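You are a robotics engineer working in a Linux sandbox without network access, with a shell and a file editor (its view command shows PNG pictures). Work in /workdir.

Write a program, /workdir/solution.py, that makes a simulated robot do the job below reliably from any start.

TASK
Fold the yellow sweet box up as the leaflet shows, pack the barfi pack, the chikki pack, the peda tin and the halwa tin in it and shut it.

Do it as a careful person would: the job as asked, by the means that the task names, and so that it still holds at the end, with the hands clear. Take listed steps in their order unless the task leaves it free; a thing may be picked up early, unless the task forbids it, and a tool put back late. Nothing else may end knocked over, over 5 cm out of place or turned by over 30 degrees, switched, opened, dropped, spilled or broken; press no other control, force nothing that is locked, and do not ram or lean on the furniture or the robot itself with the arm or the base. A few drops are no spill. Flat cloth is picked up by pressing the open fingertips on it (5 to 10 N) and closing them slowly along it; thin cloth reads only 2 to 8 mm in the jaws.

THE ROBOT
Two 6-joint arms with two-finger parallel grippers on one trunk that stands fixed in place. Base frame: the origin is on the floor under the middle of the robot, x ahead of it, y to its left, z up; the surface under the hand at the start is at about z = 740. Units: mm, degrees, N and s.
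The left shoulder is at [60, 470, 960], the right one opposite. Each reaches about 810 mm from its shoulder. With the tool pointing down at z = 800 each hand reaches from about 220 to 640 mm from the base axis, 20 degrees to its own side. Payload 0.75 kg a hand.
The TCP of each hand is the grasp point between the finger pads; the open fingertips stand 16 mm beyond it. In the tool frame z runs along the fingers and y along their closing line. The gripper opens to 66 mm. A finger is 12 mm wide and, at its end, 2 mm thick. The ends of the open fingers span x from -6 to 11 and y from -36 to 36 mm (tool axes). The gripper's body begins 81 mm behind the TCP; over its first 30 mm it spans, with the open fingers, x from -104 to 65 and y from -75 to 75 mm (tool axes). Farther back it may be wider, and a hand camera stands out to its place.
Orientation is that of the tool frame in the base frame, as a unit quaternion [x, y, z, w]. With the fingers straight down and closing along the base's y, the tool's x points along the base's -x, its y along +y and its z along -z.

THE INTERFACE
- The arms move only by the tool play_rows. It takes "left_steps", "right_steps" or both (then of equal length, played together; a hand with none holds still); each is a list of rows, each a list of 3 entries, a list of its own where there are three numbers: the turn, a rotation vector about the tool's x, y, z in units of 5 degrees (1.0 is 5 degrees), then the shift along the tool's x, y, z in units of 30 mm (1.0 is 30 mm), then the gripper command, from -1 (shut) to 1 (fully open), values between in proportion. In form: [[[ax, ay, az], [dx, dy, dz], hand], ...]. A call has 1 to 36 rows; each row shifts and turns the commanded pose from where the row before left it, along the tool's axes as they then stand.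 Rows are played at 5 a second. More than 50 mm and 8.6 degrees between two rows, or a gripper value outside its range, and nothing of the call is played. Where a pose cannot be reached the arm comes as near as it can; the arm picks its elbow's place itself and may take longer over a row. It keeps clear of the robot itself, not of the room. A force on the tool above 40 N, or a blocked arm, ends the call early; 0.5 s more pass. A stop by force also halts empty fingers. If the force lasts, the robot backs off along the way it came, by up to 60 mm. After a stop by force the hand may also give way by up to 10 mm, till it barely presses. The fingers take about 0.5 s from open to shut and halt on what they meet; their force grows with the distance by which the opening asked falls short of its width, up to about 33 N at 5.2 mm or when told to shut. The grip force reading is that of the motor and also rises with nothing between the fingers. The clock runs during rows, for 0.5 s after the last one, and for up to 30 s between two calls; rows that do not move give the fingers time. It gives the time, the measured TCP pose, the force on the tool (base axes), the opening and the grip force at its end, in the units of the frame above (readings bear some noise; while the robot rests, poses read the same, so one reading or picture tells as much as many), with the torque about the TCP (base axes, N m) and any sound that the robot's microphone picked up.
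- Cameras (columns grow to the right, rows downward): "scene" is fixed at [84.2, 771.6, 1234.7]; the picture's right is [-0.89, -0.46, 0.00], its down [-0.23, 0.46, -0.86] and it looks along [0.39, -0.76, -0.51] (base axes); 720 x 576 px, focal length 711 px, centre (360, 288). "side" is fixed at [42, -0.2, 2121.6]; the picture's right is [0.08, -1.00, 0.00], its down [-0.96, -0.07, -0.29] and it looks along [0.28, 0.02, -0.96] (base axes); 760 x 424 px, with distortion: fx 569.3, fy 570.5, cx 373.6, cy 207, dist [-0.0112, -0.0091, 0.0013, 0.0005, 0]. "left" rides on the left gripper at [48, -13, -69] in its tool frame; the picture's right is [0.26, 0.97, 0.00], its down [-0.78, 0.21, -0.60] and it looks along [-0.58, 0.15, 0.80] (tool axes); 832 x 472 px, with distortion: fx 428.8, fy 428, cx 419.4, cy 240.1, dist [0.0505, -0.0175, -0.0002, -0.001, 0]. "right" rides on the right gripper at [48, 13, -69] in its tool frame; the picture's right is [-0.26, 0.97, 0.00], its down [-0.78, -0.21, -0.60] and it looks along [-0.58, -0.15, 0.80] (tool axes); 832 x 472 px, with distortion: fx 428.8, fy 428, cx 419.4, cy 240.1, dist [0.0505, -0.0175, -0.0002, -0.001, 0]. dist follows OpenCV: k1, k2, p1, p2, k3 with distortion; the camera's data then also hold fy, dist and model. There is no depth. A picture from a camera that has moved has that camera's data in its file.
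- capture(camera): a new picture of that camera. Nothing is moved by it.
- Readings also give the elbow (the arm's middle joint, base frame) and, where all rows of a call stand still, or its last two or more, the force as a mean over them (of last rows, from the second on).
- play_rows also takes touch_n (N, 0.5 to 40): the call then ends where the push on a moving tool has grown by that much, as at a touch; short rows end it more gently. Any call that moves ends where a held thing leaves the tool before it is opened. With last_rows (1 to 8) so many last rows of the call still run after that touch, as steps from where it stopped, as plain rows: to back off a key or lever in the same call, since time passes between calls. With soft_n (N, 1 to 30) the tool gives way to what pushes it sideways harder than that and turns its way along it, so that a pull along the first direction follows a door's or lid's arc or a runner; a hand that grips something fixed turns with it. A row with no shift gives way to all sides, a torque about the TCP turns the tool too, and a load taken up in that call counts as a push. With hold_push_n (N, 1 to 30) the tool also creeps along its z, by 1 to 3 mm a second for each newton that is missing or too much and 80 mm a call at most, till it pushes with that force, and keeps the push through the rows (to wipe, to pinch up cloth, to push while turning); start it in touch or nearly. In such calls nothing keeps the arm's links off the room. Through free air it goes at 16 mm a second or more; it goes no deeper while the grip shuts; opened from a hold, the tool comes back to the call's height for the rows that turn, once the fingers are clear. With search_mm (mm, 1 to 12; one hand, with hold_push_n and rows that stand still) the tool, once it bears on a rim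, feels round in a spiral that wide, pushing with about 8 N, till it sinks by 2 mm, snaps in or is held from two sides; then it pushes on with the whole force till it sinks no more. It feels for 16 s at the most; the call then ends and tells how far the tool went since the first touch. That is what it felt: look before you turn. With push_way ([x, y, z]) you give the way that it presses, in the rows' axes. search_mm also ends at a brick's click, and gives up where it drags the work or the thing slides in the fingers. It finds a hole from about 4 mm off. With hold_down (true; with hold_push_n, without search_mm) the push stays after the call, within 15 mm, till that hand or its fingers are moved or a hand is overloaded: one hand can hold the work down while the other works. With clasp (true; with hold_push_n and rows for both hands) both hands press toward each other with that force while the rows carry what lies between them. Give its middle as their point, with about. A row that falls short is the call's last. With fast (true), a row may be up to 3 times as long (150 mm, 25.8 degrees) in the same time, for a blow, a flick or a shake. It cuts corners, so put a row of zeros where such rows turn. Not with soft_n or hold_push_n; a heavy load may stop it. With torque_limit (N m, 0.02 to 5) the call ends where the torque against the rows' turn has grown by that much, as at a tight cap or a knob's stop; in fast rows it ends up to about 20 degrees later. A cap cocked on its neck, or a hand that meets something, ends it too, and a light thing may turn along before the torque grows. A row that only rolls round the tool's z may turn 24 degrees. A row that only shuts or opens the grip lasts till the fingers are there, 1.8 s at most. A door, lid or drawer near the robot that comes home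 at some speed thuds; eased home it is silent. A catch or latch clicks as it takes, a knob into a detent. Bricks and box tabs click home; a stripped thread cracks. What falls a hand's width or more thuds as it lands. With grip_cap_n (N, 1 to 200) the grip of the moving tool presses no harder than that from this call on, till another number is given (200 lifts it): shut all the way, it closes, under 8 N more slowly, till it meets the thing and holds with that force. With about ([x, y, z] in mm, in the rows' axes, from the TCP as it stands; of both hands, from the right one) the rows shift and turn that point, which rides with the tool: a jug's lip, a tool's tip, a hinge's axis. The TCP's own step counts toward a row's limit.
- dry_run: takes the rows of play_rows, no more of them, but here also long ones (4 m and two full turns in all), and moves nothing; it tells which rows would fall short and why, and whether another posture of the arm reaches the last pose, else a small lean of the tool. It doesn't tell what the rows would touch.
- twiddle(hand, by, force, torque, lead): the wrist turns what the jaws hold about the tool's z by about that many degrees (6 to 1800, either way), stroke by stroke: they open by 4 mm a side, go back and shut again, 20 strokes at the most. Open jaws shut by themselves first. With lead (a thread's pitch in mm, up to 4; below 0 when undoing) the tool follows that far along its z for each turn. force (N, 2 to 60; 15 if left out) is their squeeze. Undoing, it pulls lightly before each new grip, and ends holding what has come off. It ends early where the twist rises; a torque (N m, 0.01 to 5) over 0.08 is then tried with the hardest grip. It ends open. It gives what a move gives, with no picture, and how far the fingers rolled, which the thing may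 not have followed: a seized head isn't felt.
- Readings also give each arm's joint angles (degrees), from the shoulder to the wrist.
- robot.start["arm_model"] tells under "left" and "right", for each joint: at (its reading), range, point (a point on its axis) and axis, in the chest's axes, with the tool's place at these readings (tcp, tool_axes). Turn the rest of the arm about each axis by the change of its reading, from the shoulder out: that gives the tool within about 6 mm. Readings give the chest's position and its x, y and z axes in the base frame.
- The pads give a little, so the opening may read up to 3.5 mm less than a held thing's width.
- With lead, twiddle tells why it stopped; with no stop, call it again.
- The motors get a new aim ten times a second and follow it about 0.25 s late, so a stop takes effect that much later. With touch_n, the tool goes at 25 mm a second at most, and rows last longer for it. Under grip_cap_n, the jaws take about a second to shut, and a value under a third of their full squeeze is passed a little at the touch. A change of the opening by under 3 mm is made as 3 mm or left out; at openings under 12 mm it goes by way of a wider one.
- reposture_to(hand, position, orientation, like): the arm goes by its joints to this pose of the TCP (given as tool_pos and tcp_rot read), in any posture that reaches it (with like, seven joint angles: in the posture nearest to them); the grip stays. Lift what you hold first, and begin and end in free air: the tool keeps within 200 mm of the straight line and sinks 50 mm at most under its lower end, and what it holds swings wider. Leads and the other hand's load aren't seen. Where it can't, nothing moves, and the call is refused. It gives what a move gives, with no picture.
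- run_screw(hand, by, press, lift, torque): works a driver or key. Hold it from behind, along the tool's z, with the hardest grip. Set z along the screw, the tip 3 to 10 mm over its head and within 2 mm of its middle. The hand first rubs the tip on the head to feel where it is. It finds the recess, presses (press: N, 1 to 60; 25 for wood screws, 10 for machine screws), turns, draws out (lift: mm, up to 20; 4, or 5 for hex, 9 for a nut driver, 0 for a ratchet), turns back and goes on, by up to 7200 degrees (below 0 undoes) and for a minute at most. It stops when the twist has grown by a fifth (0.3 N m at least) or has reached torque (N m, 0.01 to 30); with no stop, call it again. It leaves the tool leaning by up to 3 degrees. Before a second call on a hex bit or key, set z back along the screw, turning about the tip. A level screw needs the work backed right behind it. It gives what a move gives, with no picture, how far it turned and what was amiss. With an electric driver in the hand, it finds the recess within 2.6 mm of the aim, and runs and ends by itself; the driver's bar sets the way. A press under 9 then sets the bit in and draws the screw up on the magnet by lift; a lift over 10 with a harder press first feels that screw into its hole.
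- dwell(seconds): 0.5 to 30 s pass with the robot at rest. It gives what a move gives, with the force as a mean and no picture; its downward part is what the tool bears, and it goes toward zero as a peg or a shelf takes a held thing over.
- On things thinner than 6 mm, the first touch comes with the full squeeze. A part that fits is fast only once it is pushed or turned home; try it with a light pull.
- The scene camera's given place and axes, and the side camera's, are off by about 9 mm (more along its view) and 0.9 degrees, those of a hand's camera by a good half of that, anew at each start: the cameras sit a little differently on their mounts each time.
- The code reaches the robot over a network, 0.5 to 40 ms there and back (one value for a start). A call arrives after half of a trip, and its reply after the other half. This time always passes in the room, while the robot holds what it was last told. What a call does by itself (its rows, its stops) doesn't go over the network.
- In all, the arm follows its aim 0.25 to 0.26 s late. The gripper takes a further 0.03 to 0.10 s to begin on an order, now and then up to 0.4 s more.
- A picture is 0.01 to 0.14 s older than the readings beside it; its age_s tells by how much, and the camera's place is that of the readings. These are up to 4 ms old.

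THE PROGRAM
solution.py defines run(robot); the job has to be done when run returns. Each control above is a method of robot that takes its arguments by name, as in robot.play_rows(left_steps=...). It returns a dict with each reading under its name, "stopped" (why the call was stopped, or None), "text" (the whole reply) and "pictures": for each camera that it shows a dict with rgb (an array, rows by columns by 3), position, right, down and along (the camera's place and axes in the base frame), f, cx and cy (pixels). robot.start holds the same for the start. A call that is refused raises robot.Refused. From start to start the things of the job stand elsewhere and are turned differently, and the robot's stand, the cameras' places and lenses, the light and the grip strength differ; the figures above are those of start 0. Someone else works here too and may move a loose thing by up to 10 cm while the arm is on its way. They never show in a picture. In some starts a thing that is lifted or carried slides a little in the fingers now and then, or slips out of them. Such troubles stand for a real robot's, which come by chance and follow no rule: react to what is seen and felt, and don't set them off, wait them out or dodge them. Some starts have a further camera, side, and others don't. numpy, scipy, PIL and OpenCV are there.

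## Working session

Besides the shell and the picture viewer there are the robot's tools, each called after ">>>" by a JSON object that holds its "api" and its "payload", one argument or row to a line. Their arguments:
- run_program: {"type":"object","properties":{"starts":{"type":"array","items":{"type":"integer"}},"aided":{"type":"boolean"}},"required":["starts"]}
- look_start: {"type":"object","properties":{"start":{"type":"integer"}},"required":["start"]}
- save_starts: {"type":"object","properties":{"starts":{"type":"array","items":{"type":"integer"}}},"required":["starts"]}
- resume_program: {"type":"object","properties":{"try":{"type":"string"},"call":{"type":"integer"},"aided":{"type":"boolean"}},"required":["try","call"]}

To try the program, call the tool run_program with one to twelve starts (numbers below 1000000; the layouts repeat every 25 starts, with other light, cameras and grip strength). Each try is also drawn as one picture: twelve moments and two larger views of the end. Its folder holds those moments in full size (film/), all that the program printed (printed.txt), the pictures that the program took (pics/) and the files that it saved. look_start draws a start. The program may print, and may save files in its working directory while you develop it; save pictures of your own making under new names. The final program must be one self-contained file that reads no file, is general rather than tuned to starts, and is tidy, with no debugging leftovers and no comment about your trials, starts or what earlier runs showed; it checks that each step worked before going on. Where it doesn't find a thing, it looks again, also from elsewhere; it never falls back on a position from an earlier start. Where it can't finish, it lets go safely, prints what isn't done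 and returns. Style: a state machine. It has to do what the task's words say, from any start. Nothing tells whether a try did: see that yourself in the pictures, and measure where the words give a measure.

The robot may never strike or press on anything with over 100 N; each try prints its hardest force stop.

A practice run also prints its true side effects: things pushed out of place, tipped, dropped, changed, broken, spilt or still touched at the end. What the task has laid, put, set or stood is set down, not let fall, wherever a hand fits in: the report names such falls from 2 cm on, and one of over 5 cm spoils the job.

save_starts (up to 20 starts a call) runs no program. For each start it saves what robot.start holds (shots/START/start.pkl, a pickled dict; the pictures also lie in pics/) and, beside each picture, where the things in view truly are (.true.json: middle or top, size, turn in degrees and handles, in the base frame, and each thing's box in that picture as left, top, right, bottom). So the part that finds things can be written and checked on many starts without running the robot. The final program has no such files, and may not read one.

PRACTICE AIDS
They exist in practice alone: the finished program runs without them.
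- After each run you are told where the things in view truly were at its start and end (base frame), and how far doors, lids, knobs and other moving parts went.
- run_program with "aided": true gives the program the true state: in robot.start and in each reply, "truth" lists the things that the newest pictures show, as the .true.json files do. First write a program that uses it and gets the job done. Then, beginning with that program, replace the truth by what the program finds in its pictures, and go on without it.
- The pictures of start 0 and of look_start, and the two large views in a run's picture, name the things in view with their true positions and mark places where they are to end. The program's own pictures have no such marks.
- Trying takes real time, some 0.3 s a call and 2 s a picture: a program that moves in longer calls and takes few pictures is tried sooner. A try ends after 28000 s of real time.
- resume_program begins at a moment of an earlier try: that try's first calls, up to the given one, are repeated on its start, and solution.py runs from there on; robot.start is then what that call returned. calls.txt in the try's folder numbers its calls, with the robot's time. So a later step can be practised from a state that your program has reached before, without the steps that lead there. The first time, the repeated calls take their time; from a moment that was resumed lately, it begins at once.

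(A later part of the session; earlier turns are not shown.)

```bash
cd /workdir; cat src/g_hands.py
```

```text
# ---------------------------------------------------------------- handwork

SIDE_ANGLE = 87.0       # the sides are left leaning out a little: the front wall's top cannot pass sides that lean in


class Crease:
    """A crease that lies on the table, and the hand's spots for turning the flap beyond it."""

    def __init__(self, frame, point, out, length):
        self.frame, self.length = frame, length
        self.point, self.out = np.array([*point, 0.0]), np.array([*out, 0.0])
        self.slant, self.facing = 0, 0

    def poses(self, slants):
        """Slants along the crease, with either facing that closes the fingers across it."""
        return [(slant, facing) for slant in slants for facing in ((270, 90) if self.out[0] else (180, 0))]

    def posed(self, pose):
        self.slant, self.facing = pose
        return self

    def tool(self, lean):
        frame = self.frame
        slant = (0, self.slant) if self.out[0] else (self.slant, 0)
        return rot(frame.axes @ np.cross(UP, self.out) * frame.lid_side * lean) @ frame.tool(*slant, self.facing)

    def along(self, angle):
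        return cos(angle) * self.out + sin(angle) * UP

    def pinch(self, turn, span, opening, height, force=0.0, inwards=0.0):
        """The inner fingertip on the card short of the crease, the outer one 'span' from it, turned up about it."""
        inner = self.point - (62 - self.length) * self.out + height * UP
        return Spot(self.frame.place(inner + span / 2 * self.along(turn)), self.tool(-turn), opening,
                    self.frame.axes @ (-force * UP - inwards * self.out))

    def behind(self, angle, radius, lean, opening=66.0, press=0.0, drive=0.0, deeper=0.0):
        """The outer fingertip behind the flap at that angle, pressing towards the crease and driving it on."""
        frame, tool = self.frame, self.tool(lean)
        radial, normal = self.along(angle), self.along(angle + 90)
        finger = frame.place(self.point + 1.5 * UP + radius * radial - 1.5 * normal) + deeper * tool[:, 2]
        across = tool[:, 1] * np.sign(tool[:, 1] @ frame.axes @ self.out)
        return Spot(finger - opening / 2 * across, tool, opening, frame.axes @ (drive * normal - press * radial))

    def before(self, angle, gap, height):
        """The inner fingertip at that height, and that far short of the edge of the flap standing at that angle."""
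        return Spot(self.frame.place(self.point + (self.length * cos(angle) - gap + 25) * self.out + height * UP), self.tool(0), 50)


class Hands:
    """What the two hands do to the box. 'front' is the hand on the front wall's side, 'back' the other."""

    def __init__(self, rig, frame):
        self.rig, self.frame, self.angles = rig, frame, dict.fromkeys(CREASES, 0.0)
        self.front, self.back = ("right", "left") if frame.lid_side > 0 else ("left", "right")

    def end(self, hand):
        return 1 if hand == self.back else -1

    def surface(self):
        return surface(self.frame, self.angles)

    def headroom(self):
        """The height at which the fingertips pass over the box."""
        return max(85.0, self.surface()[:, 2].max() - TABLE + 30)

    def approach(self, hand, spot):
        """Over the box to above the spot, and down to it."""
        rig, height = self.rig, self.headroom()
        rig.rise([hand], height)
        rig.travel({hand: spot.but(UP * max(0.0, TABLE + height - spot.tip[2]), push=(0, 0, 0))})
        if spot.tip[2] < TABLE + height:
            rig.go(hand, spot, free=True)

    def let_go(self, hand):
        """From wherever the hand has stopped: stop pushing, open the fingers and draw back along them."""
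        spot = self.rig.actual(hand)
        wide = min(66.0, spot.opening + (45 if spot.opening > 2 else 0))
        if spot.tip[2] < TABLE + self.headroom():
            self.rig.go(hand, spot, spot.but(4 * UP, wide), spot.but(8 * UP, wide), spot.but(45 * UP - 25 * spot.tool[:, 2], wide),
                        step=12, grip_cap_n=200)
            self.rig.rise([hand], self.headroom())

    def part(self):
        """Take the hands up over the box, and apart if they are close."""
        rig = self.rig
        rig.rise(HANDS, self.headroom() + 15)
        if rig.aimed("left").distance(rig.aimed("right").points()) < 40:
            rig.move({hand: [rig.aimed(hand).but((0, -70 * SIGN[hand], 0))] for hand in HANDS})

    def hold(self, hand, x, y, leans=(28, 34, 22, 40), slant=0):
        """Press the card down on the table with the shut fingers, leaning out of the other hand's way."""
        rig, end = self.rig, self.end(hand)
        poses = [(slant, end * lean, facing) for lean in leans for facing in (180 + 90 * end, 180 - 90 * end)]
        pose = rig.choose(hand, lambda pose: [self.frame.spot((x, y, z), pose) for z in (3, 85)], poses, [])
        self.approach(hand, self.frame.spot((x, y, 13), pose))
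        rig.go(hand, self.frame.spot((x, y, 3), pose), self.frame.spot((x, y, 3), pose, push=(0, 0, -15)), step=5)

    def drag(self, goal):
        """Slide the blank to the goal with the fingertips of both hands."""
        rig, start = self.rig, self.frame
        holds = {self.back: ((0, 190), (0, 12, 90)), self.front: ((0, -20), (0, -15, 270))}

        def spot(frame, hand, height, push=(0, 0, 0)):
            return frame.spot((*holds[hand][0], height), holds[hand][1]).but(push=push)

        rig.rise(HANDS, self.headroom())
        rig.travel({hand: spot(start, hand, self.headroom()) for hand in HANDS})
        rig.move({hand: [spot(start, hand, 13)] for hand in HANDS}, free=True)
        rig.move({hand: [spot(start, hand, 3), spot(start, hand, 3, -10 * UP)] for hand in HANDS}, 5)
        paths = {}
        for hand in HANDS:
            height = rig.actual(hand).tip[2] - TABLE
            way = spot(goal, hand, 0).tip - spot(start, hand, 0).tip
            push = 8 * way / max(np.linalg.norm(way), 3.0) - 10 * UP
            paths[hand] = [spot(start.towards(goal, part), hand, height, push) for part in (0, 0.25, 0.5, 0.75, 1)]
        rig.move(paths, 8)
        rig.move({hand: [rig.actual(hand).but(UP * z, opening=0) for z in (0, 15, 85)] for hand in HANDS}, 15)

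    def slide(self, goal):
        """Take the box by its finished front wall and slide it to the goal."""
        rig, hand, start = self.rig, self.front, self.frame

        def spot(frame, pose, z, opening):
            return frame.spot((0, -68.2, z), pose, opening)

        pose = rig.choose(hand, lambda pose: [spot(frame, pose, z, 40) for frame in (start, goal) for z in (32, 85)],
                          [(lean, 0, facing) for lean in (0, -10, -20) for facing in (180, 0)])
        self.approach(hand, spot(start, pose, 32, 40))
        rig.go(hand, spot(start, pose, 32, 0), spot(start, pose, 32, 0), grip_cap_n=12)
        rig.go(hand, spot(goal, pose, 32, 0), step=10)
        rig.go(hand, spot(goal, pose, 32, 40), spot(goal, pose, 32, 40), spot(goal, pose, 85, 40), grip_cap_n=200)

    def prise(self, hand, crease, tilt):
        """Raise a flat flap: with one fingertip on the card, catch the flap's edge with the other and turn the hand."""
        rig, arm, length = self.rig, self.rig.arms[hand], crease.length
        inside, top, force = 62 - length, 45.0, 17.0
        crease.posed(rig.choose(hand, lambda pose: [crease.posed(pose).pinch(turn, 66, 66, 3) for turn in (-6, 8, 20, 32, top)],
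                                crease.poses((0, -5, 5, -10, 10, -15, 15, -20, 20))))
        self.approach(hand, crease.pinch(-tilt, 66, 66, 14))
        rig.go(hand, crease.pinch(-tilt, 66, 66, 3), crease.pinch(-tilt, 66, 66, 3, force), step=5)
        height = rig.actual(hand).tip[2] - TABLE + 1.5
        rig.go(hand, crease.pinch(-tilt, 66, length + 4, height, force, 4), grip_cap_n=10)
        inside = np.clip(arm.width + 2 - length, 5, inside)
        steps, q = [], arm.aim
        for turn in (-1, 2, 6, 10, 16, 22, 29, 36, 43):
            span = inside * cos(turn) + np.sqrt(length ** 2 - (inside * sin(turn)) ** 2)
            spot = crease.pinch(turn, span, length + (4 if turn < 0 else -4), height, force, np.interp(turn, (10, 36), (4, 0)))
            q = arm.joints_for(spot.tip, spot.tool, q)
            steps.append((q, spot.opening, spot.push))
        rig.play({hand: steps})
        rig.go(hand, crease.pinch(turn, 66, 66, height, 6), crease.pinch(turn, 66, 66, height + 2),
               crease.pinch(turn, 66, 66, height + 12), crease.pinch(turn / 2, 66, 66, height + 35),
               crease.pinch(0, 66, 66, height + 70), grip_cap_n=200)

    def push_up(self, hand, crease, angle, slants, radius):
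        """Get a finger behind a flap that stands at that angle, and push it upright."""
        rig, length = self.rig, crease.length
        depth = min(length * sin(angle) - 1, 22)
        crease.posed(rig.choose(hand, lambda pose: [crease.posed(pose).behind(min(angle, 45), length + 8, 8, deeper=depth),
                                                    crease.behind(90, radius, 5, 40), crease.behind(135, radius, 15, 40)],
                                crease.poses(slants)))
        if angle > 45:
            self.approach(hand, crease.behind(angle - 14, length, 8, deeper=14))
            rig.go(hand, crease.behind(max(70, angle), radius, 5, 50, drive=2), step=8)
            return
        self.approach(hand, crease.behind(angle, length + 9, 8, deeper=depth - 7))
        rig.go(hand, crease.behind(angle, length + 8, 8, deeper=depth).but(push=-2 * UP), step=8)
        rig.go(hand, crease.behind(angle, length, 8, press=6, deeper=depth),
               crease.behind(angle + 10, length, 8, press=6, drive=2, deeper=depth),
               crease.behind(max(40, angle + 12), length, 8, press=6, drive=4, deeper=depth + 2),
               crease.behind(max(55, angle + 14), length, 8, press=3, drive=4, deeper=depth + 4),
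               crease.behind(max(70, angle + 16), radius, 5, 50, drive=4), step=8)

    def fold(self, hand, crease, angle, to, slants, seconds, drive):
        """Push a flap over to the angle 'to' and keep it there, so that the crease sets."""
        rig, radius = self.rig, crease.length - 14
        self.push_up(hand, crease, angle, slants, radius)
        rig.go(hand, *[crease.behind(a, radius, 5 if a < 130 else 15, 40 if a < 140 else 20, drive=4 if a < 130 else drive)
                       for a in (*np.arange(95, to, 20), to)], step=8)
        rig.wait(seconds)
        away = crease.behind(0.45 * to, radius + 8, 8, 48)
        rig.go(hand, *[crease.behind(a, radius + 2, 12, 30) for a in np.arange(to - 25, 100, -25)],
               crease.behind(0.5 * to + 10, radius + 4, 8, 48), away, away.but(45 * UP), step=12)

    def ease(self, hand, crease, angle):
        """With the inner finger, push an upright flap back out to that angle if it leans in further."""
        poses = [(crease.slant, crease.facing)] * bool(crease.slant) + crease.poses((10, 15, 20, 25))
        crease.posed(self.rig.choose(hand, lambda pose: [crease.posed(pose).before(angle, 22, 85), crease.before(angle, 0, 26)], poses))
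        self.approach(hand, crease.before(angle, 22, 26))
        self.rig.go(hand, *[crease.before(angle, 0, 26)] * 3, crease.before(angle, 18, 26), crease.before(angle, 18, 60), step=6)

    def brace(self, hand, side, then, leans=(28, 34, 40, 46, 22), y=12):
        """Take a side by its faces and keep the box down, the side leaning out; returns the spot that sets it to the angle 'then'."""
        rig, end = self.rig, self.end(hand)

        def spot(pose, x, z, opening, force=0):
            return self.frame.spot((side * x, end * (y + 0.5 * z), z), pose, opening, (0, 0, -force))

        poses = [(side * 9, end * lean, facing) for lean in leans for facing in (180 + 90 * end, 180 - 90 * end)]
        pose = rig.choose(hand, lambda pose: [spot(pose, 93, 85, 56), spot(pose, 88, 26, 56)], poses, [])
        self.approach(hand, spot(pose, 93, 70, 56))
        rig.go(hand, spot(pose, 86, 26, 56), spot(pose, 83, 26, 0), spot(pose, 83, 26, 0), spot(pose, 86, 26, 0, 12), step=12)
        return spot((side * (90 - then), *pose[1:]), 81.6 + 26 * cos(then), 26, 0, 4)

    def unbrace(self, hand, spot):
        self.rig.go(hand, spot)
        self.rig.wait(3)
        spot = spot.but(push=(0, 0, 0))
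        self.rig.go(hand, spot, spot.but(opening=50), spot.but(45 * UP - 20 * spot.tool[:, 2], 50))

    def fold_ear(self, side, end):
        """Brace the side, sweep its ear round and pinch it flat against the side."""
        rig = self.rig
        hand = self.back if end > 0 else self.front

        def spot(pose, x, y, opening, z=26):
            return self.frame.spot((side * (x + opening / 2), end * y, z), pose, opening)

        upright = self.brace(other(hand), side, SIDE_ANGLE)
        poses = [(lean_x, end * lean_y, facing) for lean_y in (10, 16, 22, 28, 34) for lean_x in (0, -side * 8) for facing in (270, 90)]
        pose = rig.choose(hand, lambda pose: [spot(pose, 132, 74, 0), spot(pose, 108, 108, 0), spot(pose, 42, 60, 64),
                                              spot(pose, 77, 36, 12)], poses)
        self.approach(hand, spot(pose, 132, 74, 0))
        rig.go(hand, spot(pose, 122, 91, 0), spot(pose, 105, 102, 0), spot(pose, 80, 107, 24), spot(pose, 58, 100, 48), spot(pose, 44, 82, 62),
               spot(pose, 42, 60, 64), spot(pose, 46, 38, 58), spot(pose, 66, 36, 32), spot(pose, 77, 36, 12), step=8)
        rig.wait(3)
        rig.go(hand, spot(pose, 52, 42, 56), spot(pose, 44, 50, 64), spot(pose, 44, 50, 64, 80), spot(pose, 10, 100, 64, 95), step=12)
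        self.unbrace(other(hand), upright)

    def roll(self):
        """With one finger, push the front wall up and the inner wall over the ears, while the other finger keeps the front
        wall upright; then pinch both walls together. Pushed near its crease, the inner wall would fold the wall's top instead."""
        rig, hand = self.rig, self.front
        # The inner fingertip's y and z, the lean, the opening, and the push along y and z.
        rolling = [(-190, 4, 36, 0, 0, -2), (-176, 3, 36, 0, 4, -1), (-163, 26, 36, 0, 3.5, 1), (-140, 55, 40, 20, 4, 0),
                   (-118, 64, 44, 46, 4, -2), (-97, 72, 47, 58, 3.5, -2), (-77, 76, 48, 60, 3, -2), (-60, 76, 49, 48, 3, -2),
                   (-39, 79, 46, 50, 3, -2), (-35, 66, 33, 45, 2, -4), (-38, 52, 20, 37, 2, -5), (-44, 42, 8, 29, 2, -6),
                   (-49, 35, 0, 25, 2, -6), (-50, 28, 0, 34, 0, -5), (-50, 22, 0, 34, 0, -3)]
        pinching = [(-56, 19, 0, 22, 0, -1), (-62, 18, 0, 12, 0, 0), (-68, 18, 0, 0, 0, 0)]
        rocking = [(-68, 19, lean, 0, 0, 0) for lean in (0, 6, 12, 12, 6, 0, 0)]       # lifts tabs that drag on the base

        def path(slant, way):
            return [self.frame.spot((28, y - opening / 2 * cos(lean), z - opening / 2 * sin(lean)), (slant, -lean, 180), opening, (0, *push))
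                    for y, z, lean, opening, *push in way]

        self.hold(self.back, 0, 50, (34, 28))
        slant = rig.choose(hand, lambda slant: path(slant, rolling + rocking), (6, 0, 12))
        self.approach(hand, path(slant, rolling)[0].but(8 * UP, push=(0, 0, 0)))
        rig.go(hand, *path(slant, rolling), step=6)
        rig.go(hand, *path(slant, pinching), step=7, grip_cap_n=9)
        if not 5 < rig.arms[hand].width < 30:
            raise Stopped("the fingers do not hold the two walls")
        rig.go(hand, *path(slant, rocking), grip_cap_n=200)

    def seat(self):
        """Press on the wall's top with the back hand till the tabs click, while the front hand keeps them over their slots."""
        rig, frame, hand, grip = self.rig, self.frame, self.back, self.rig.actual(self.front)
        y = frame.local(grip.tip)[1] + 3

        def spot(pose, z, force=0, aside=0):
            return frame.spot((-58, y + aside, z), pose, 0, (0, 0, -force))

        poses = [(-lean_x, lean_y, facing) for lean_x in (15, 22, 28) for lean_y in (15, 25, 32) for facing in (270, 90, 225, 45)]
        pose = rig.choose(hand, lambda pose: [spot(pose, 55), spot(pose, 85)], poses)
        rig.rise([hand], 75)
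        rig.travel({hand: spot(pose, 78, aside=50)})
        for gap in (9.6, 9.0, 10.2):
            rig.go(self.front, *[grip.but(opening=gap)] * 7, grip_cap_n=200)
            rig.go(hand, spot(pose, 72), free=True)
            rig.go(hand, spot(pose, 58), spot(pose, 57, 3), step=5)
            for force, pinch in ((12, False), (20, False), (26, False), (26, True)):
                if pinch:
                    rig.go(self.front, *[grip.but(opening=0)] * 3, grip_cap_n=5)
                rig.go(hand, spot(pose, 56, force), step=6)
                rig.wait(1)
                _, slid, height = frame.local(rig.actual(hand).tip)
                if rig.clicks or height < 47:
                    break
            if rig.clicks:
                rig.move({self.front: [grip.but(opening=20)] * 2, hand: [spot(pose, 56, 26)]})
                rig.wait(2)
            rig.go(hand, spot(pose, 58, aside=slid - y), spot(pose, 76, aside=slid - y))
            if rig.clicks:
                break
            if height < 47:         # the finger has slipped off the wall
                y -= 5 * np.sign(slid - y)
            rig.go(self.front, *[grip.but(opening=0)] * 3, grip_cap_n=200)
        rig.go(hand, spot(pose, 90, aside=80))
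        rig.go(self.front, grip.but(opening=60), grip.but(70 * UP, 60), grip_cap_n=200)

    def raise_lid(self, empty):
        """Hold the box down, take the lid by its near wing and stand it upright with the back wall."""
        rig, frame, hand, wing = self.rig, self.frame, self.back, self.angles["near wing"]
        crease, start = Crease(frame, (-77.1, 185), (-1, 0), 42.5), self.angles["back"]

        def spot(pose, back, opening):
            turn, shift = folded({"back": back, "lid": np.interp(back, (start, 70), (self.angles["lid"], 0))})["lid"]
            return Spot(frame.place(turn @ (crease.point + 1.5 * UP + 17 * crease.along(wing)) + shift),
                        frame.axes @ turn @ frame.axes.T @ crease.posed(pose).tool(90 - wing), opening)

        if empty:
            self.hold(self.front, 30, 1, (28,), 8)
        else:
            self.steady()
        pose = rig.choose(hand, lambda pose: [spot(pose, back, 0) for back in (0, 20, 40, 60, 85)], [(48, 90), (48, 270)])
        first, last = spot(pose, start, 36), spot(pose, 85, 40)
        self.approach(hand, first.but(-55 * first.tool[:, 2]))
        rig.go(hand, first, first.but(opening=0), first.but(opening=0), step=10, grip_cap_n=12)
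        rig.go(hand, *[spot(pose, back, 0) for back in np.linspace(start, 85, 7)[1:]], step=10)
        rig.wait(6)
        away = Spot(last.tip + 50 * UP, spot(pose, 55, 40).tool, 40)
        rig.go(hand, last, last, away, Spot(away.tip + frame.axes @ (0, 130, 0), spot(pose, 20, 40).tool, 40), grip_cap_n=200)

    def on_wall(self, y, z, force=0, lean=48, opening=0):
        """The front hand's spot at the front wall's top."""
        return self.frame.spot((0, y, z), (0, -lean, 180), opening, (0, 0, -force))

    def steady(self):
        """Keep the box in its place with the front hand on the front wall."""
        self.approach(self.front, self.on_wall(-125, 66))
        self.rig.go(self.front, self.on_wall(-66, 62), free=True)
        self.rig.go(self.front, self.on_wall(-61, 55), self.on_wall(-61, 54.5, 10), step=5)

    def press_wall(self):
        """Press the front wall's tabs home again: a back wall that bears on the back ears tilts the sides, which lifts them."""
        def spot(z, force=0):
            return self.on_wall(-66, z, force, 12)

        self.approach(self.front, spot(68))
        self.rig.go(self.front, spot(58), spot(56, 3), spot(55, 22), step=5)
        self.rig.wait(1)
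        self.rig.go(self.front, spot(57), spot(76))

    def swing_lid(self, upright):
        """Take the flap by its faces, stand the back wall and the lid upright if asked, then lay them back, which folds the flap."""
        rig, frame, hand = self.rig, self.frame, self.back
        names, crease = ("back", "lid", "flap"), Crease(frame, (0, 255.6), (0, 1), 42.2)
        start = np.array([self.angles[name] for name in names])
        taken = start + (0, 0, max(0.0, 48 - start.sum()))
        top, end = ((90, 0, 0), (0, 0, 104)) if upright else (taken, (8, -4, 108))

        def edge(angles):
            turn, shift = folded(dict(zip(names, angles)))["flap"]
            return turn @ (0, 297.8, 1.5) + shift

        def spot(pose, angles, depth=24, gap=0, opening=0, pull=0):
            """The outer fingertip that far beyond the flap's edge and that far behind it, pulling the lid straight."""
            lean = min(42, 90 - sum(angles))
            tip = edge(angles) - depth * crease.along(90 - lean) + (gap - opening / 2) * crease.along(-lean)
            return Spot(frame.place(tip), crease.posed(pose).tool(lean), opening, pull * frame.axes @ crease.along(angles[0]))

        if upright:
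            self.hold(self.front, 30, 1, (28,), 8)
        else:
            self.steady()
        low = min(24, (edge(start)[2] - 14) / cos(42))         # a leaning finger that slides on the table digs in
        pose = rig.choose(hand, lambda pose: [spot(pose, start, low, 9, 50), spot(pose, top), spot(pose, end)], crease.poses((0, -10, -16, -22, -28)))
        self.approach(hand, spot(pose, start, low - 10, 10, 50))
        rig.go(hand, spot(pose, start, low, 9, 50), spot(pose, start, low + 8, 0, 50), spot(pose, taken, 24, 2, 50), step=6)
        rig.go(hand, spot(pose, taken, 24, 2, 25), *[spot(pose, taken)] * 5, grip_cap_n=14)
        if upright:
            rig.go(hand, *[spot(pose, angles, pull=4) for angles in np.linspace(taken, top, 10)[1:]], step=12)
        rig.go(hand, *[spot(pose, angles) for angles in np.linspace(top, end, 10)[1:]], spot(pose, end).but(push=-3 * UP), step=12)
        rig.wait(7 if upright else 4)
        eased = (*end[:2], 80)
        rig.go(hand, spot(pose, eased), spot(pose, eased, 24, 20, 50), spot(pose, eased, -45, 20, 50), step=10, grip_cap_n=200)

    def shut(self):
        """The back hand brings the lid over; the front hand steadies the box, tucks the flap in and presses the lid flush."""
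        rig, frame, front, back, on_wall = self.rig, self.frame, self.front, self.back, self.on_wall
        wall, lid, flap = (self.angles[name] for name in ("back", "lid", "flap"))

        def on_lid(wall, lid, radius):
            turn, shift = folded({"back": wall, "lid": lid})["lid"]
            return turn @ (0, 122.6 + radius, 0) + shift, turn[:, 1], turn[:, 2]

        def behind(pose, wall, lid, radius, press, drive, lean=35, opening=66):
            """The foremost finger behind the lid; with a radius beyond its end, hooked that far over it."""
            point, along, inwards = on_lid(wall, lid, min(radius, 134.5))
            over = max(radius - 134.5, 0)
            tip = point - over * np.array([0, sin(lean), cos(lean)]) + (opening / 2 + 2 + 0.45 * over) * np.array([0, cos(lean), -sin(lean)])
            return frame.spot(tip, (pose[0], lean, pose[1]), opening, press * along + drive * inwards)

        def astride(pose, lid, down=3, forward=2, radius=45):
            """One finger on the lid, the other behind the back wall."""
            top, rear = on_lid(90, lid, radius)[0], np.array([0, 73.1, 36])
            lean = np.degrees(np.arctan2(top[2] - rear[2], rear[1] - top[1]))
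            return frame.spot((top + rear) / 2, (pose[0], lean, pose[1]), np.linalg.norm(top - rear), (0, -forward, -down))

        def past_edge(flap, drive=0, off=0):
            """The finger's side against the flap's edge, so that it doesn't push the lid down."""
            turn, shift = folded({"back": 90, "lid": 63, "flap": flap})["flap"]
            return frame.spot(turn @ (0, 297.8, 0) + shift - (0, 1 + off, 10), (0, -28, 180), 0, (0, drive, 0))

        def path(pose):
            """A lid that is creased already would fold further instead of raising the wall, unless pushed near its crease."""
            if lid < 15:
                way = [(wall + 10, lid + 3, 159.5, -1.5, 1), (max(62, wall + 12), max(6, lid + 4), 149.5, -1, 1.5),
                       (86, max(10, lid + 5), 110, 0, 1.5), (90, 25, 85, 0, 2), (90, 40, 56, 0, 2.5, 42), (90, 48, 48, 0, 3, 46)]
                return [behind(pose, *stage) for stage in [(wall, lid, 159.5, -1, 0)] + way]
            rise = max(0, 75 - wall - lid) / 3
            way = [(wall, lid, 150, 0, 0), (wall + rise, lid + 2 * rise, 134, 0, 0), (wall + rise, lid + 2 * rise, 10, 0, 0, 40, 40),
                   ((wall + 90) / 2, lid, 10, 1, 3, 42, 34), (75, lid, 11, 0, 4, 46, 32), (90, max(lid, 45), 12, 0, 4, 50, 30)]
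            return [behind(pose, *stage) for stage in way] + [astride(pose, 55, 1, 3, 18)]

        self.steady()
        pose = rig.choose(back, lambda pose: path(pose) + [astride(pose, 63), astride(pose, 90)],
                          [(lean, facing) for lean in (0, 10, 20, -10) for facing in (180, 0)])
        self.approach(back, path(pose)[0].but(frame.axes @ (0, 14, 0), push=(0, 0, 0)))
        rig.go(back, *path(pose), step=7)
        rig.go(front, on_wall(-66, 60), on_wall(-115, 66), past_edge(flap, 0, 30))
        for lower in (2, 8, 13):        # if the box slides ahead, the lid stays too high and its flap jams on the finger
            if lower:
                rig.go(back, astride(pose, 63), step=6)
                rig.go(front, *[past_edge(angle) for angle in (105, 90, 75, flap)], past_edge(flap, 0, 20), step=8)
            rig.go(back, astride(pose, 63 + lower), step=6)
            rig.sink(back, 9)
            rig.go(front, past_edge(flap), *[past_edge(angle, 2) for angle in np.linspace(flap, 105, 5)[1:]], step=5)
            rig.move({back: [astride(pose, 71 + lower, 6), astride(pose, 80 + lower / 2, 7)],
                      front: [on_wall(-51, 59, 0, 30), on_wall(-56, 59, 0, 34)]}, 3)
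            if rig.sink(back, 18):
                break
        else:
            raise Stopped("the flap does not go in")
        rig.go(front, on_wall(-80, 63, 0, 34), on_wall(-100, 105, 0, 30), on_wall(-62, 100, 0, 3, 18))
        rig.move({back: [astride(pose, 84, 6)], front: [on_wall(-61, 68, 0, 3, 18)]}, 4)
        rig.move({back: [astride(pose, 88, 4)], front: [on_wall(-60, 54, 14, 3, 18)]}, 3)
        rig.wait(8)
        rig.go(back, astride(pose, 88, 0, 0), astride(pose, 88, 0, 0).but(frame.axes @ (0, 8, 25), 66), step=4)
        rig.go(front, on_wall(-60, 56, 0, 3, 18), on_wall(-75, 90, 0, 3, 18), step=6)
```

```bash
cd /workdir; cat src/h_porter.py; cat src/d_box.py; cat dev/mk.sh; cat dev/x4.py; cat /tmp/ears.py
```

```text
class Porter:
    """Takes the sweets from place to place."""

    def __init__(self, hands, eyes, sweets, leaflet):
        self.hands, self.rig, self.eyes, self.sweets, self.leaflet = hands, hands.rig, eyes, sweets, leaflet

    def obstacles(self, sweet):
        """Points of all that stands up from the table, but for that sweet."""
        box = self.hands.surface()
        return np.vstack([box[box[:, 2] > TABLE + 6], self.leaflet, [0, 0, 0]] + [each.surface() for each in self.sweets if each is not sweet])

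    @staticmethod
    def grasp(sweet, pose, place, yaw, floor=0.0):
        tool = rot_z(yaw) @ attitude(*pose)
        return Spot(np.r_[place, TABLE + floor + sweet.height / 2] + (sweet.height / 2 - 6) * tool[:, 2], tool, sweet.width)

    def plan(self, sweet, goals, leans, floor, yaw_step=30, least=0.0):
        """The hand's spots for taking the sweet and for leaving it at one of the goals (place and heading); or None."""
        obstacles = self.obstacles(sweet)

        def ends(choice):
            pose, yaw, goal = choice
            return self.grasp(sweet, pose, sweet.place, yaw), self.grasp(sweet, pose, *goal, floor)

        def spots(choice):
            start, end = ends(choice)
            yield from (start.but(UP * lift, 66) for lift in (0, 40, 90))
            yield from (end.but(opening=0), end.but(UP * 70))
            yield from self.route(sweet, start, end, obstacles)

        yaws = range(0, 360, yaw_step) if sweet.round else (sweet.yaw, sweet.yaw + 180)
        choices = [((along, across, facing), yaw, (place, yaw if turned is None else turned)) for along, across in leans
                   for place, turned in goals for yaw in sorted(yaws, key=lambda yaw: abs(wrap(yaw - (turned or 0))))
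                   for facing in (180, 0)]
        choice = self.rig.choose(hand_for(sweet.place), spots, choices, [obstacles], least, 4.9)
        return choice and (*ends(choice), choice[2][0], choice[2][1] - choice[1])

    @staticmethod
    def route(sweet, start, end, obstacles, bow=0):
        """Spots along which the held sweet goes from above its start to above its end, no higher than it must.
        With a bow, the way goes out ahead first, as far as the leaflet allows."""
        spots, lifts = [], []
        for part in np.linspace(0, 1, start.rows_to(end, 25.0) + 1 + bow // 50):
            spot = start.towards(end, part)
            spot = spot.but((np.clip(LEAFLET - 65 - spot.tip[0], 0, bow * min(3 * part, 1 - part)), 0, 0))
            away = np.linalg.norm(obstacles[:, :2] - spot.tip[:2], axis=1)
            lift = np.max(1.08 * (obstacles[away < sweet.radius + 14, 2] - TABLE) + 9, initial=18)
            while spot.but(lift * UP).distance(np.vstack([obstacles[away < 200], [0, 0, 0]])) < 10:
                lift += 10
            spots.append(spot)
            lifts.append(lift)
        return [spot.but(max(lifts[max(k - 1, 0):k + 2]) * UP) for k, spot in enumerate(spots)]

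    def lowest_route(self, hand, sweet, start, end):
        """Round the raised lid rather than over it, if the arm has room for that."""
        obstacles = self.obstacles(sweet)
        routes = {bow: self.route(sweet, start, end, obstacles, bow) for bow in (0, 150, 220, 300, 400, 550, 700)}
        bows = sorted(routes, key=lambda bow: max(spot.tip[2] for spot in routes[bow]) + bow / 30)
        return next(routes[bow] for bow in bows if not bow or self.rig.room(hand, routes[bow], [obstacles]) > 0)

    def carry(self, sweet, plan, aside=np.zeros(3)):
        """Picks the sweet up and sets it down as planned; it comes down that far aside until it is just above the other sweets."""
        rig, hand, (start, end, place, turn) = self.rig, hand_for(sweet.place), plan
        self.hands.approach(hand, start.but(36 * UP, 66))
        start = start.but(self.offset(hand, sweet))
        rig.go(hand, start.but(24 * UP, 66), start.but(opening=66), step=6)
        if rig.actual(hand).tip[2] > start.tip[2] + 7:
            raise Stopped("the fingers came down on something")
        rig.go(hand, start.but(opening=0), start.but(opening=0), grip_cap_n=12)
        if not self.holds(hand, sweet):
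            raise Stopped("the fingers missed the " + sweet.name)
        end = end.but(UP * (rig.actual(hand).tip[2] - start.tip[2]))
        sweet.held_by = hand
        route = self.lowest_route(hand, sweet, start, end.but(aside))
        rig.go(hand, *[spot.but(opening=0) for spot in route], step=26, free=True, loaded=True)
        if not self.holds(hand, sweet):
            raise Stopped("the " + sweet.name + " slipped out")
        sweet.place, sweet.yaw = place, sweet.yaw + turn
        if aside.any():
            rig.go(hand, end.but(aside + 28 * UP, 0), end.but(27 * UP, 0), step=12)
        rig.go(hand, end.but(14 * UP, 0), step=12, free=True)
        rig.go(hand, end.but(opening=0), end.but(opening=0, push=-2.5 * UP), step=4)
        self.release(sweet, end)

    def offset(self, hand, sweet):
        """How far the sweet is from its known place, as the hand above it sees it; nothing if too little of it shows from here."""
        for miss, pose in sweet.finds(self.eyes.take(hand)):
            if np.linalg.norm(pose[:2] - sweet.place) < 13 and (sweet.round or abs(wrap(2 * (pose[2] - sweet.yaw))) < 20):
                return np.r_[pose[:2] - sweet.place, 0] * (miss < 2.4)
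        if np.linalg.norm(sweet.place - sweet.missed_at) < 6:      # it has been found at this very place again since
            return np.zeros(3)
        sweet.missed_at = sweet.place
        raise Stopped("the " + sweet.name + " is no longer where it was seen")

    def holds(self, hand, sweet):
        return sweet.width - 9 < self.rig.arms[hand].width < sweet.width + 9

    def release(self, sweet, spot):
        hand, sweet.held_by = sweet.held_by, None
        opened = spot.but(opening=self.rig.arms[hand].width + 8)
        self.rig.go(hand, opened, opened, opened.but(UP * max(0.0, TABLE + 75 - spot.tip[2])), step=10, grip_cap_n=200)

    def set_down(self, sweet):
        """After a stop: lowers the sweet where it is, if it is still in the fingers, until it rests on something."""
        rig, hand = self.rig, sweet.held_by
        spot = rig.actual(hand).but(opening=0)
        sweet.place = spot.tip[:2]
        while self.holds(hand, sweet) and rig.actual(hand).tip[2] < spot.tip[2] + 4 and spot.tip[2] > TABLE + 3:
            spot = spot.but(-UP * min(8.0, spot.tip[2] - TABLE - 2))
            rig.go(hand, spot, step=4)
        self.release(sweet, rig.actual(hand))

    def draw_in(self, sweet, goal):
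        """Slides a sweet that no grasp reaches some way towards the goal, with the shut fingers over its far edge or on its top."""
        rig, hand = self.rig, hand_for(sweet.place)
        top = np.r_[sweet.place, TABLE + sweet.height]
        way = np.r_[goal - sweet.place, 0] / np.linalg.norm(goal - sweet.place)
        bearing = np.degrees(np.arctan2(way[1], way[0]))

        def spot(pose, drawn, lift, push=(0, 0, 0)):
            return Spot(top + (drawn - pose[0]) * way + lift * UP, rot_z(bearing) @ attitude(*pose[1:]), 0, push)

        pose = rig.choose(hand, lambda pose: [spot(pose, 0, 0), spot(pose, 0, 65), spot(pose, 90, 0)],
                          [(beyond, lean, across, 0) for beyond in (sweet.radius + 10, 0) for across in (0, 15, -15, 30, -30)
                           for lean in (20, 30, 40, 50)], [self.obstacles(sweet)], ample=0.0)
        self.hands.approach(hand, spot(pose, 0, 10))
        rig.go(hand, spot(pose, 0, 0), spot(pose, 0, -3, -4 * UP), spot(pose, 90, -3, -4 * UP), spot(pose, 90, 15), step=6)
        sweet.place = sweet.place + 80 * way[:2]


def hand_for(place):
    return "left" if place[1] > 0 else "right"


# ---------------------------------------------------------------- the box

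def mirrored(outline):
    return [(-x, y) for x, y in outline]


def whole(half):
    return half + mirrored(half)[::-1]


def list_panels():
    """Each panel's parent, a point of its crease, the way out from the crease, and its outline on the flat blank."""
    panels = {
        "base": (None, (0, 0), (1, 0), whole([(81.6, -71.6), (81.6, 71.6)])),
        "front": ("base", (0, -71.6), (0, -1), whole([(83.1, -71.6), (83.1, -122.6)])),
        "top": ("front", (0, -122.6), (0, -1), whole([(78.2, -122.6), (78.2, -129.4)])),
        "inner": ("top", (0, -129.4), (0, -1),
                  whole([(78, -129.4), (75, -176.7), (61, -176.7), (59.5, -179.8), (28.5, -179.8), (27, -176.7)])),
        "back": ("base", (0, 71.6), (0, 1), whole([(80.6, 71.6), (80.6, 122.6)])),
        "lid": ("back", (0, 122.6), (0, 1), whole([(77.1, 122.6), (77.1, 255.6)])),
        "flap": ("lid", (0, 255.6), (0, 1), whole([(72, 255.6), (60, 297.8)]))}
    for name, s in (("far", 1), ("near", -1)):
        for part, parent, (x, y), (dx, dy), outline in (
                ("side", "base", (81.6, 0), (1, 0), [(81.6, -68.2), (132.6, -68.2), (132.6, 68.2), (81.6, 68.2)]),
                ("front ear", name + " side", (107, -68.2), (0, -1),
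                 [(84.3, -68.2), (84.3, -126.8), (120, -126.8), (130, -107), (130, -68.2)]),
                ("back ear", name + " side", (107, 68.2), (0, 1),
                 [(84.3, 68.2), (84.3, 125.3), (120, 125.3), (130, 106), (130, 68.2)]),
                ("wing", "lid", (77.1, 204), (1, 0),
                 [(77.1, 127.8), (88, 131.5), (99, 141), (110, 157), (119.4, 176), (119.4, 232), (77.1, 248.3)])):
            panels[name + " " + part] = (parent, (s * x, y), (s * dx, dy), outline if s > 0 else mirrored(outline))
    return panels


PANELS = list_panels()
CREASES = [name for name in PANELS if name != "base"]
EARS = [name for name in PANELS if name.endswith("ear")]
CARD = 3.0
SLOT = [(26.7, -65.8), (63.2, -65.8), (63.2, -61.3), (26.7, -61.3)]


def folded(angles):
    """For each panel, the turn and the shift that take it from the flat blank to its place in the box's frame."""
    places = {}
    for name, (parent, point, out, _) in PANELS.items():
        turn, shift = places[parent] if parent else (np.eye(3), np.zeros(3))
        pivot = np.array([*point, CARD / 2])
        own = rot(np.array([out[1], -out[0], 0.0]) * angles.get(name, 0.0))
        places[name] = (turn @ own, shift + turn @ (pivot - own @ pivot))
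    return places


def rim(outline, step):
    """Points along an outline on the flat blank."""
    corners = np.array(outline, float)
    points = [np.linspace(a, b, int(np.linalg.norm(b - a) / step) + 1, endpoint=False)
              for a, b in zip(corners, np.roll(corners, -1, 0))]
    return np.c_[np.vstack(points), np.full(sum(map(len, points)), CARD / 2)]


def spread(name):
    """Points all over a panel, on the flat blank."""
    points = rim(PANELS[name][3], 12.0)
    return np.vstack([points.mean(0) + (points - points.mean(0))[::step] / step for step in (1, 2, 4)])


SPREADS = {name: spread(name) for name in PANELS}


def surface(frame, angles):
    """Points all over the box, in the base frame."""
    return frame.place(np.vstack([SPREADS[name] @ turn.T + shift for name, (turn, shift) in folded(angles).items()]))
#!/bin/sh
# mk.sh "python lines to append"  -> dev build
cd /workdir && (cat src/*.py dev/x4.py; printf '%s\n' "$1") > solution.py && python3 -m py_compile solution.py


# ================================================================ DEV ONLY
import pickle, sys, os, io, time, traceback
np.set_printoptions(precision=1, suppress=True, linewidth=220)
def mock(): return 'MOCK' in globals()
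say=print
def print(*a):
    if mock() or globals().get('LOUD'): say(*a)
    else:
        t=' '.join(map(str,a))
        if t.startswith(('! T','DONE','until')) or 'stopped' in t or 'reach' in t: say(t[:100])
    if not mock():
        with open('trace.txt','a') as f: say(*a,file=f)
TN={'front':'front wall','top':'wall top','inner':'inner wall','back':'back wall','lid':'lid','flap':'lid flap'}
def truth_name(n,ls):
    if n in TN: return TN[n]
    side,part=n.split(' ',1); return ('right ' if (side=='far')==(ls>0) else 'left ')+part.replace('wing','lid wing')
AB=lambda n:''.join(w[0] for w in n.split()) if ' ' in n else n[:2]
class Proxy:
    def __init__(s,robot): s.r=robot; s.start=robot.start; s.Refused=robot.Refused; s.n=0; s.T={}; s.fresh=set(); s.take(robot.start); s.pics=[]
    def take(s,r):
        for t in r.get('truth',[]):
            n=t['name'].replace('yellow sweet box','').strip() or 'box'; s.T[n]=t; s.fresh.add(n)
    def __getattr__(s,name):
        def call(**k):
            r=getattr(s.r,name)(**k); s.n+=1; s.take(r)
            extra=[l for l in r.get('text','').split('\n') if l and not l.startswith(('left_','right_','time_s','chest','truth','stops so far','left joints','right joints'))] if name!='capture' else []
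            fr=[f.name for f in traceback.extract_stack()[-9:-1] if f.name not in ('play','move','go','run','work','call','note')][-3:]
            if not mock():
                if extra: print(s.n,fr[-1],'>>',' | '.join(e[:110] for e in extra))
                with open('log.txt','a') as f: f.write('%d %s %s %s\n'%(s.n,name[:4],'.'.join(fr),' '.join('%s F%s w%.0f g%.0f'%(h[0],np.round(r[h+'_wrist_force']).astype(int),r[h+'_width'],r[h+'_gripper_force']) for h in HANDS) if name!='capture' else k))
            return r
        return call
_play=Rig.play
def play(s,steps,free=False,**o):
    d=zmin=mg=xmin=lf=bx=1e9
    for i in range(max(len(p) for p in steps.values())):
        T={}
        for h,a in s.arms.items():
            q,op,_=steps[h][min(i,len(steps[h])-1)] if h in steps else (a.aim,a.opening,0)
            T[h]=Spot(*a.tip(q),op); mg=min(mg,joint_room(q))
        for h,g in (HANDS,HANDS[::-1]):
            X=T[h].points(); d=min(d,T[g].distance(X)); zmin=min(zmin,X[48:,2].min()-TABLE); xmin=min(xmin,X[:,0].min())
            if JOB.porter and len(JOB.porter.leaflet): lf=min(lf,T[h].distance(JOB.porter.leaflet))
    if d<6 or zmin<8 or mg<-4.5 or xmin<170 or lf<10: print('  !call %d hands %.0f table %.0f margin %.0f x %.0f leaflet %.0f'%(s.robot.n+1,d,zmin,mg,xmin,lf),*[f.name for f in traceback.extract_stack()[-6:-1] if f.name not in ('move','go')][-3:])
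    try: _play(s,steps,free and not mock(),**o)
    finally:
        if mock():
            for h in steps: s.arms[h].q=s.arms[h].aim.copy(); s.arms[h].width=max(9,s.arms[h].opening)
            s.clicks=2
        else:
            with open('log.txt','a') as f: f.write('      '+' '.join('%s e%s'%(h[0],((s.actual(h).tip-Spot(*s.arms[h].tip(steps[h][-1][0]),0).tip)@(JOB.hands.frame.axes if JOB.hands else np.eye(3))).round(1)) for h in steps)+'\n')
Rig.play=play
def snapshot(job):
    rig=job.rig
    return dict(arms={h:dict(a.__dict__) for h,a in rig.arms.items()},clicks=rig.clicks,eyes={k:v for k,v in job.eyes.__dict__.items() if k!='rig'},
        frame=job.hands and (*job.hands.frame.origin[:2],job.hands.frame.yaw,job.hands.frame.lid_side),angles=job.hands and dict(job.hands.angles),porter=job.porter and job.porter.leaflet,
        sweets=[(w.place,w.yaw,w.packed) for w in job.sweets],tries=dict(job.tries),doubts=dict(job.doubts),fold_to=dict(job.fold_to),locked=job.locked,table_ends=job.table_ends,state=job.state.__name__,n=rig.robot.n,T=rig.robot.T)
def restore(job,d):
    for h in HANDS: job.rig.arms[h].__dict__.update(d['arms'][h])
    job.rig.clicks=d['clicks']; job.eyes.__dict__.update(d['eyes']); job.rig.robot.n=d['n']; job.rig.robot.T=dict(d['T'],**job.rig.robot.T)
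    if d['frame']: job.hands=Hands(job.rig,Frame(*d['frame'])); job.hands.angles=d['angles']; job.last_seen=dict(d['angles'])
    if d['porter'] is not None: job.porter=Porter(job.hands,job.eyes,job.sweets,d['porter'])
    for w,x in zip(job.sweets,d['sweets']): w.place,w.yaw,w.packed=x
    job.tries=Counter(d['tries']); job.doubts=d['doubts']; job.fold_to=d['fold_to']; job.locked=d.get('locked',()); job.table_ends=d.get('table_ends',{-1:350,1:350}); job.state=getattr(job,d['state'])
def true_frame(T,ls):
    b=T['box']; return Frame(b['centre'][0],b['centre'][1],b['yaw'] if ls>0 else wrap(b['yaw']+180),ls)
class Done(Exception): pass
class Dev(Job):
    shown={}
    def __setattr__(s,k,v):
        s.__dict__[k]=v
        if k=='state' and v and 'locked' in s.__dict__ and not mock():
            pickle.dump(snapshot(s),open('st%03d.pkl'%s.rig.robot.n,'wb'))
            if v.__name__!=s.shown.get('state'): s.shown['state']=v.__name__; print(s.rig.robot.n,'==',v.__name__,'t=%.0f'%s.rig.reply['time_s'])
        if k=='state' and v and v.__name__==globals().get('UNTIL'): raise Done
    def fit(s,views):
        h=s.hands; before=dict(frame=(*h.frame.origin[:2],h.frame.yaw,h.frame.lid_side),angles=dict(h.angles),doubts=dict(s.doubts),last_seen=dict(s.last_seen),locked=s.locked)
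        fit=Job.fit(s,views); f,a=fit.box(); R=s.rig.robot; T=R.T; out=[]
        pickle.dump(dict(before,views=[v.raw for v in views],T=T,fresh=R.fresh),open('look%03d.pkl'%R.n,'wb'))
        for n in CREASES:
            t=T.get(truth_name(n,f.lid_side),{}).get('now') if truth_name(n,f.lid_side) in R.fresh else None
            if abs(a[n]-s.shown.get(n,0))>3 or (t is not None and abs(a[n]-t)>3 and abs(a[n]-t-s.shown.get(n+'e',0))>2):
                s.shown[n]=a[n]; out.append('%s=%.0f'%(AB(n),a[n])+('' if t is None else '(%.0f)'%t)); s.shown[n+'e']=0 if t is None else a[n]-t
        e=''
        if 'box' in T: g=true_frame(T,f.lid_side); e='e%.1f,%.1f,%.1f'%(*(f.origin-g.origin)[:2],f.yaw-g.yaw)+(' tilt%d'%T['box']['tilt'] if T['box']['tilt'] else '')
        print(R.n,'look %.2f [%.0f %.0f %.0f]'%(fit.agreement,*f.origin[:2],f.yaw),e,*out); R.fresh=set()
        if globals().get('STRICT',1) and (fit.agreement<0.5 or T.get('box',{}).get('tilt',0)>8): raise Done
        return fit
    def recover(s,n):
        Job.recover(s,n); s.state=s.state
    def peer(s,sweet,place,distance):
        F=Job.peer(s,sweet,place,distance); t=s.rig.robot.T.get(sweet.name)
        pickle.dump(dict(view=LAST[0],name=sweet.name,T=s.rig.robot.T),open('peer%03d.pkl'%s.rig.robot.n,'wb'))
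        print(s.rig.robot.n,'peer',sweet.name[:5],place.round(),*['%.1f:%s'%(m,x.round()) for m,x in F[:2]],*(['e',F[0][1][:2]-t['centre'][:2],'' if sweet.round else round(wrap(2*(F[0][1][2]-t['yaw']))/2),'z',t['centre'][2]-740,'t',t['tilt']] if F and t else []))
        return F
_st=Porter.offset
def still(s,hand,sweet):
    F=sweet.finds(s.eyes.take(hand)); pickle.dump(dict(view=LAST[0],name=sweet.name,T=s.rig.robot.T),open('peer%03d.pkl'%s.rig.robot.n,'wb'))
    print(s.rig.robot.n,'above',sweet.name[:5],*['%.1f:%s %.0f'%(m,x[:2]-sweet.place,wrap(2*(x[2]-sweet.yaw))/2) for m,x in F[:2]]); return _st(s,hand,sweet)
Porter.offset=still
_init=Stopped.__init__
def sinit(s,*a):
    _init(s,*a)
    if not a[0].startswith(('stopped','a pose')): print(JOB.rig.robot.n,'stopped:',a[0])
Stopped.__init__=sinit
LAST=[None]
_view=Eyes.view
def view(s,name,picture,doubt):
    v=_view(s,name,picture,doubt); p=dict(picture,rgb=cv2.imencode('.png',picture['rgb'])[1]); v.raw=LAST[0]=(p,v.position,v.axes,doubt,np.packbits(v.hidden)); return v
Eyes.view=view
class Mocked(Job):
    def fit(s,views):
        class F:
            agreement=1
            def box(_): return s.hands.frame,s.hands.angles
        s.rig.clicks=1; return F()
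    def peer(s,sweet,place,distance):
        sweet.finds=lambda *a:[(0,np.r_[sweet.place,sweet.yaw])]; return Job.peer(s,sweet,place,distance)
    def find_blank(s):
        s.stand_aside(HANDS); T=s.rig.robot.T; s.hands=Hands(s.rig,true_frame(T,1 if abs(T['box']['yaw'])<90 else -1)); s.eyes.take=lambda *a:None
        for w in s.sweets: w.place,w.yaw=np.array(T[w.name]['centre'][:2]),T[w.name]['yaw']
        for h in HANDS:
            for spot in s.eyes.survey(h,s.hands.frame,14): s.rig.travel({h:spot})
            s.stand_aside([h])
        p=s.rig.robot.start['pictures']['scene']; s.porter=Porter(s.hands,s.eyes,s.sweets,find_leaflet(View(p,np.array(p['position'],float),camera_axes(p),(1,1)))); s.porter.holds=lambda *a:True; s.porter.offset=lambda *a:np.zeros(3); s.porter.release=lambda w,spot,r=s.porter.release:(setattr(s.rig.arms[w.held_by],'width',w.width),r(w,spot))
        return s.view_sweets
    def put_by(s,w): a=w.place; Job.put_by(s,w); print('pick put_by',s.state.__name__,w.name,a,w.place,'intr',s.intrusions(w,[a,w.place]))
def run(robot):
    global JOB
    if 'RESUME' in globals() and not mock(): Eyes.__init__=lambda s,rig:setattr(s,'rig',rig)
    JOB=job=(Mocked if mock() else Dev)(Proxy(robot))
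    if 'RESUME' in globals() and not mock(): restore(job,min((pickle.load(open(f if f[0]=='/' else '/workdir/runs/%s/st%03d.pkl'%(f.split(':')[0],int(f.split(':')[1])),'rb')) for f in RESUME.split()),key=lambda d:sum(np.abs(d['arms'][h]['q']-job.rig.arms[h].q).sum() for h in HANDS)))
    if 'prepare' in globals(): prepare(job)
    try: job.work(); print('DONE',job.rig.robot.n,'t=%.0f'%job.rig.reply['time_s'],{k:v for k,v in job.tries.items() if v>1})
    except Done: print('until',job.rig.robot.n)
    except Trouble as t: print('! TROUBLE',t); job.withdraw()
def tr(job,*names,cams=('scene','left','right')):
    R=job.rig.robot; R.fresh=set(); N=[truth_name(n,job.hands.frame.lid_side) for n in names]
    for cam in cams:
        R.capture(camera=cam)
        if all(n in R.fresh for n in N): break
    return ' '.join('%s=%.0f%s'%(AB(a),R.T[n]['now'],'' if n in R.fresh else '?') for a,n in zip(names,N))
def once(job,f):
    def exp():
        try: f()
        except Stopped as e: say('STOP',str(e)[:80])
    job.state=exp
import glob,pickle,re,sys
for r in sorted(glob.glob('runs/13[89]_start*')+glob.glob('runs/1[45][137]_start*')):
    try: tr=open(r+'/trace.txt').read()
    except: continue
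    m=re.search(r'(\d+) == fold_back',tr); p=re.search(r'(\d+) == pack',tr)
    if not m or 'find_blank' not in tr and 'calibrate' not in tr: continue
    out=[]
    for mm in (m,p):
        if not mm: continue
        f=[x for x in sorted(glob.glob(r+'/look*.pkl')) if int(x[-7:-4])<=int(mm[1])][-1]; d=pickle.load(open(f,'rb')); T=d['T']
        out.append(' '.join('%3.0f%s'%(T[n]['now'],' ' if n in d['fresh'] else '?') for n in ('left back ear','right back ear','wall top')))
    print(r[5:],*out,sep=' | ')
```

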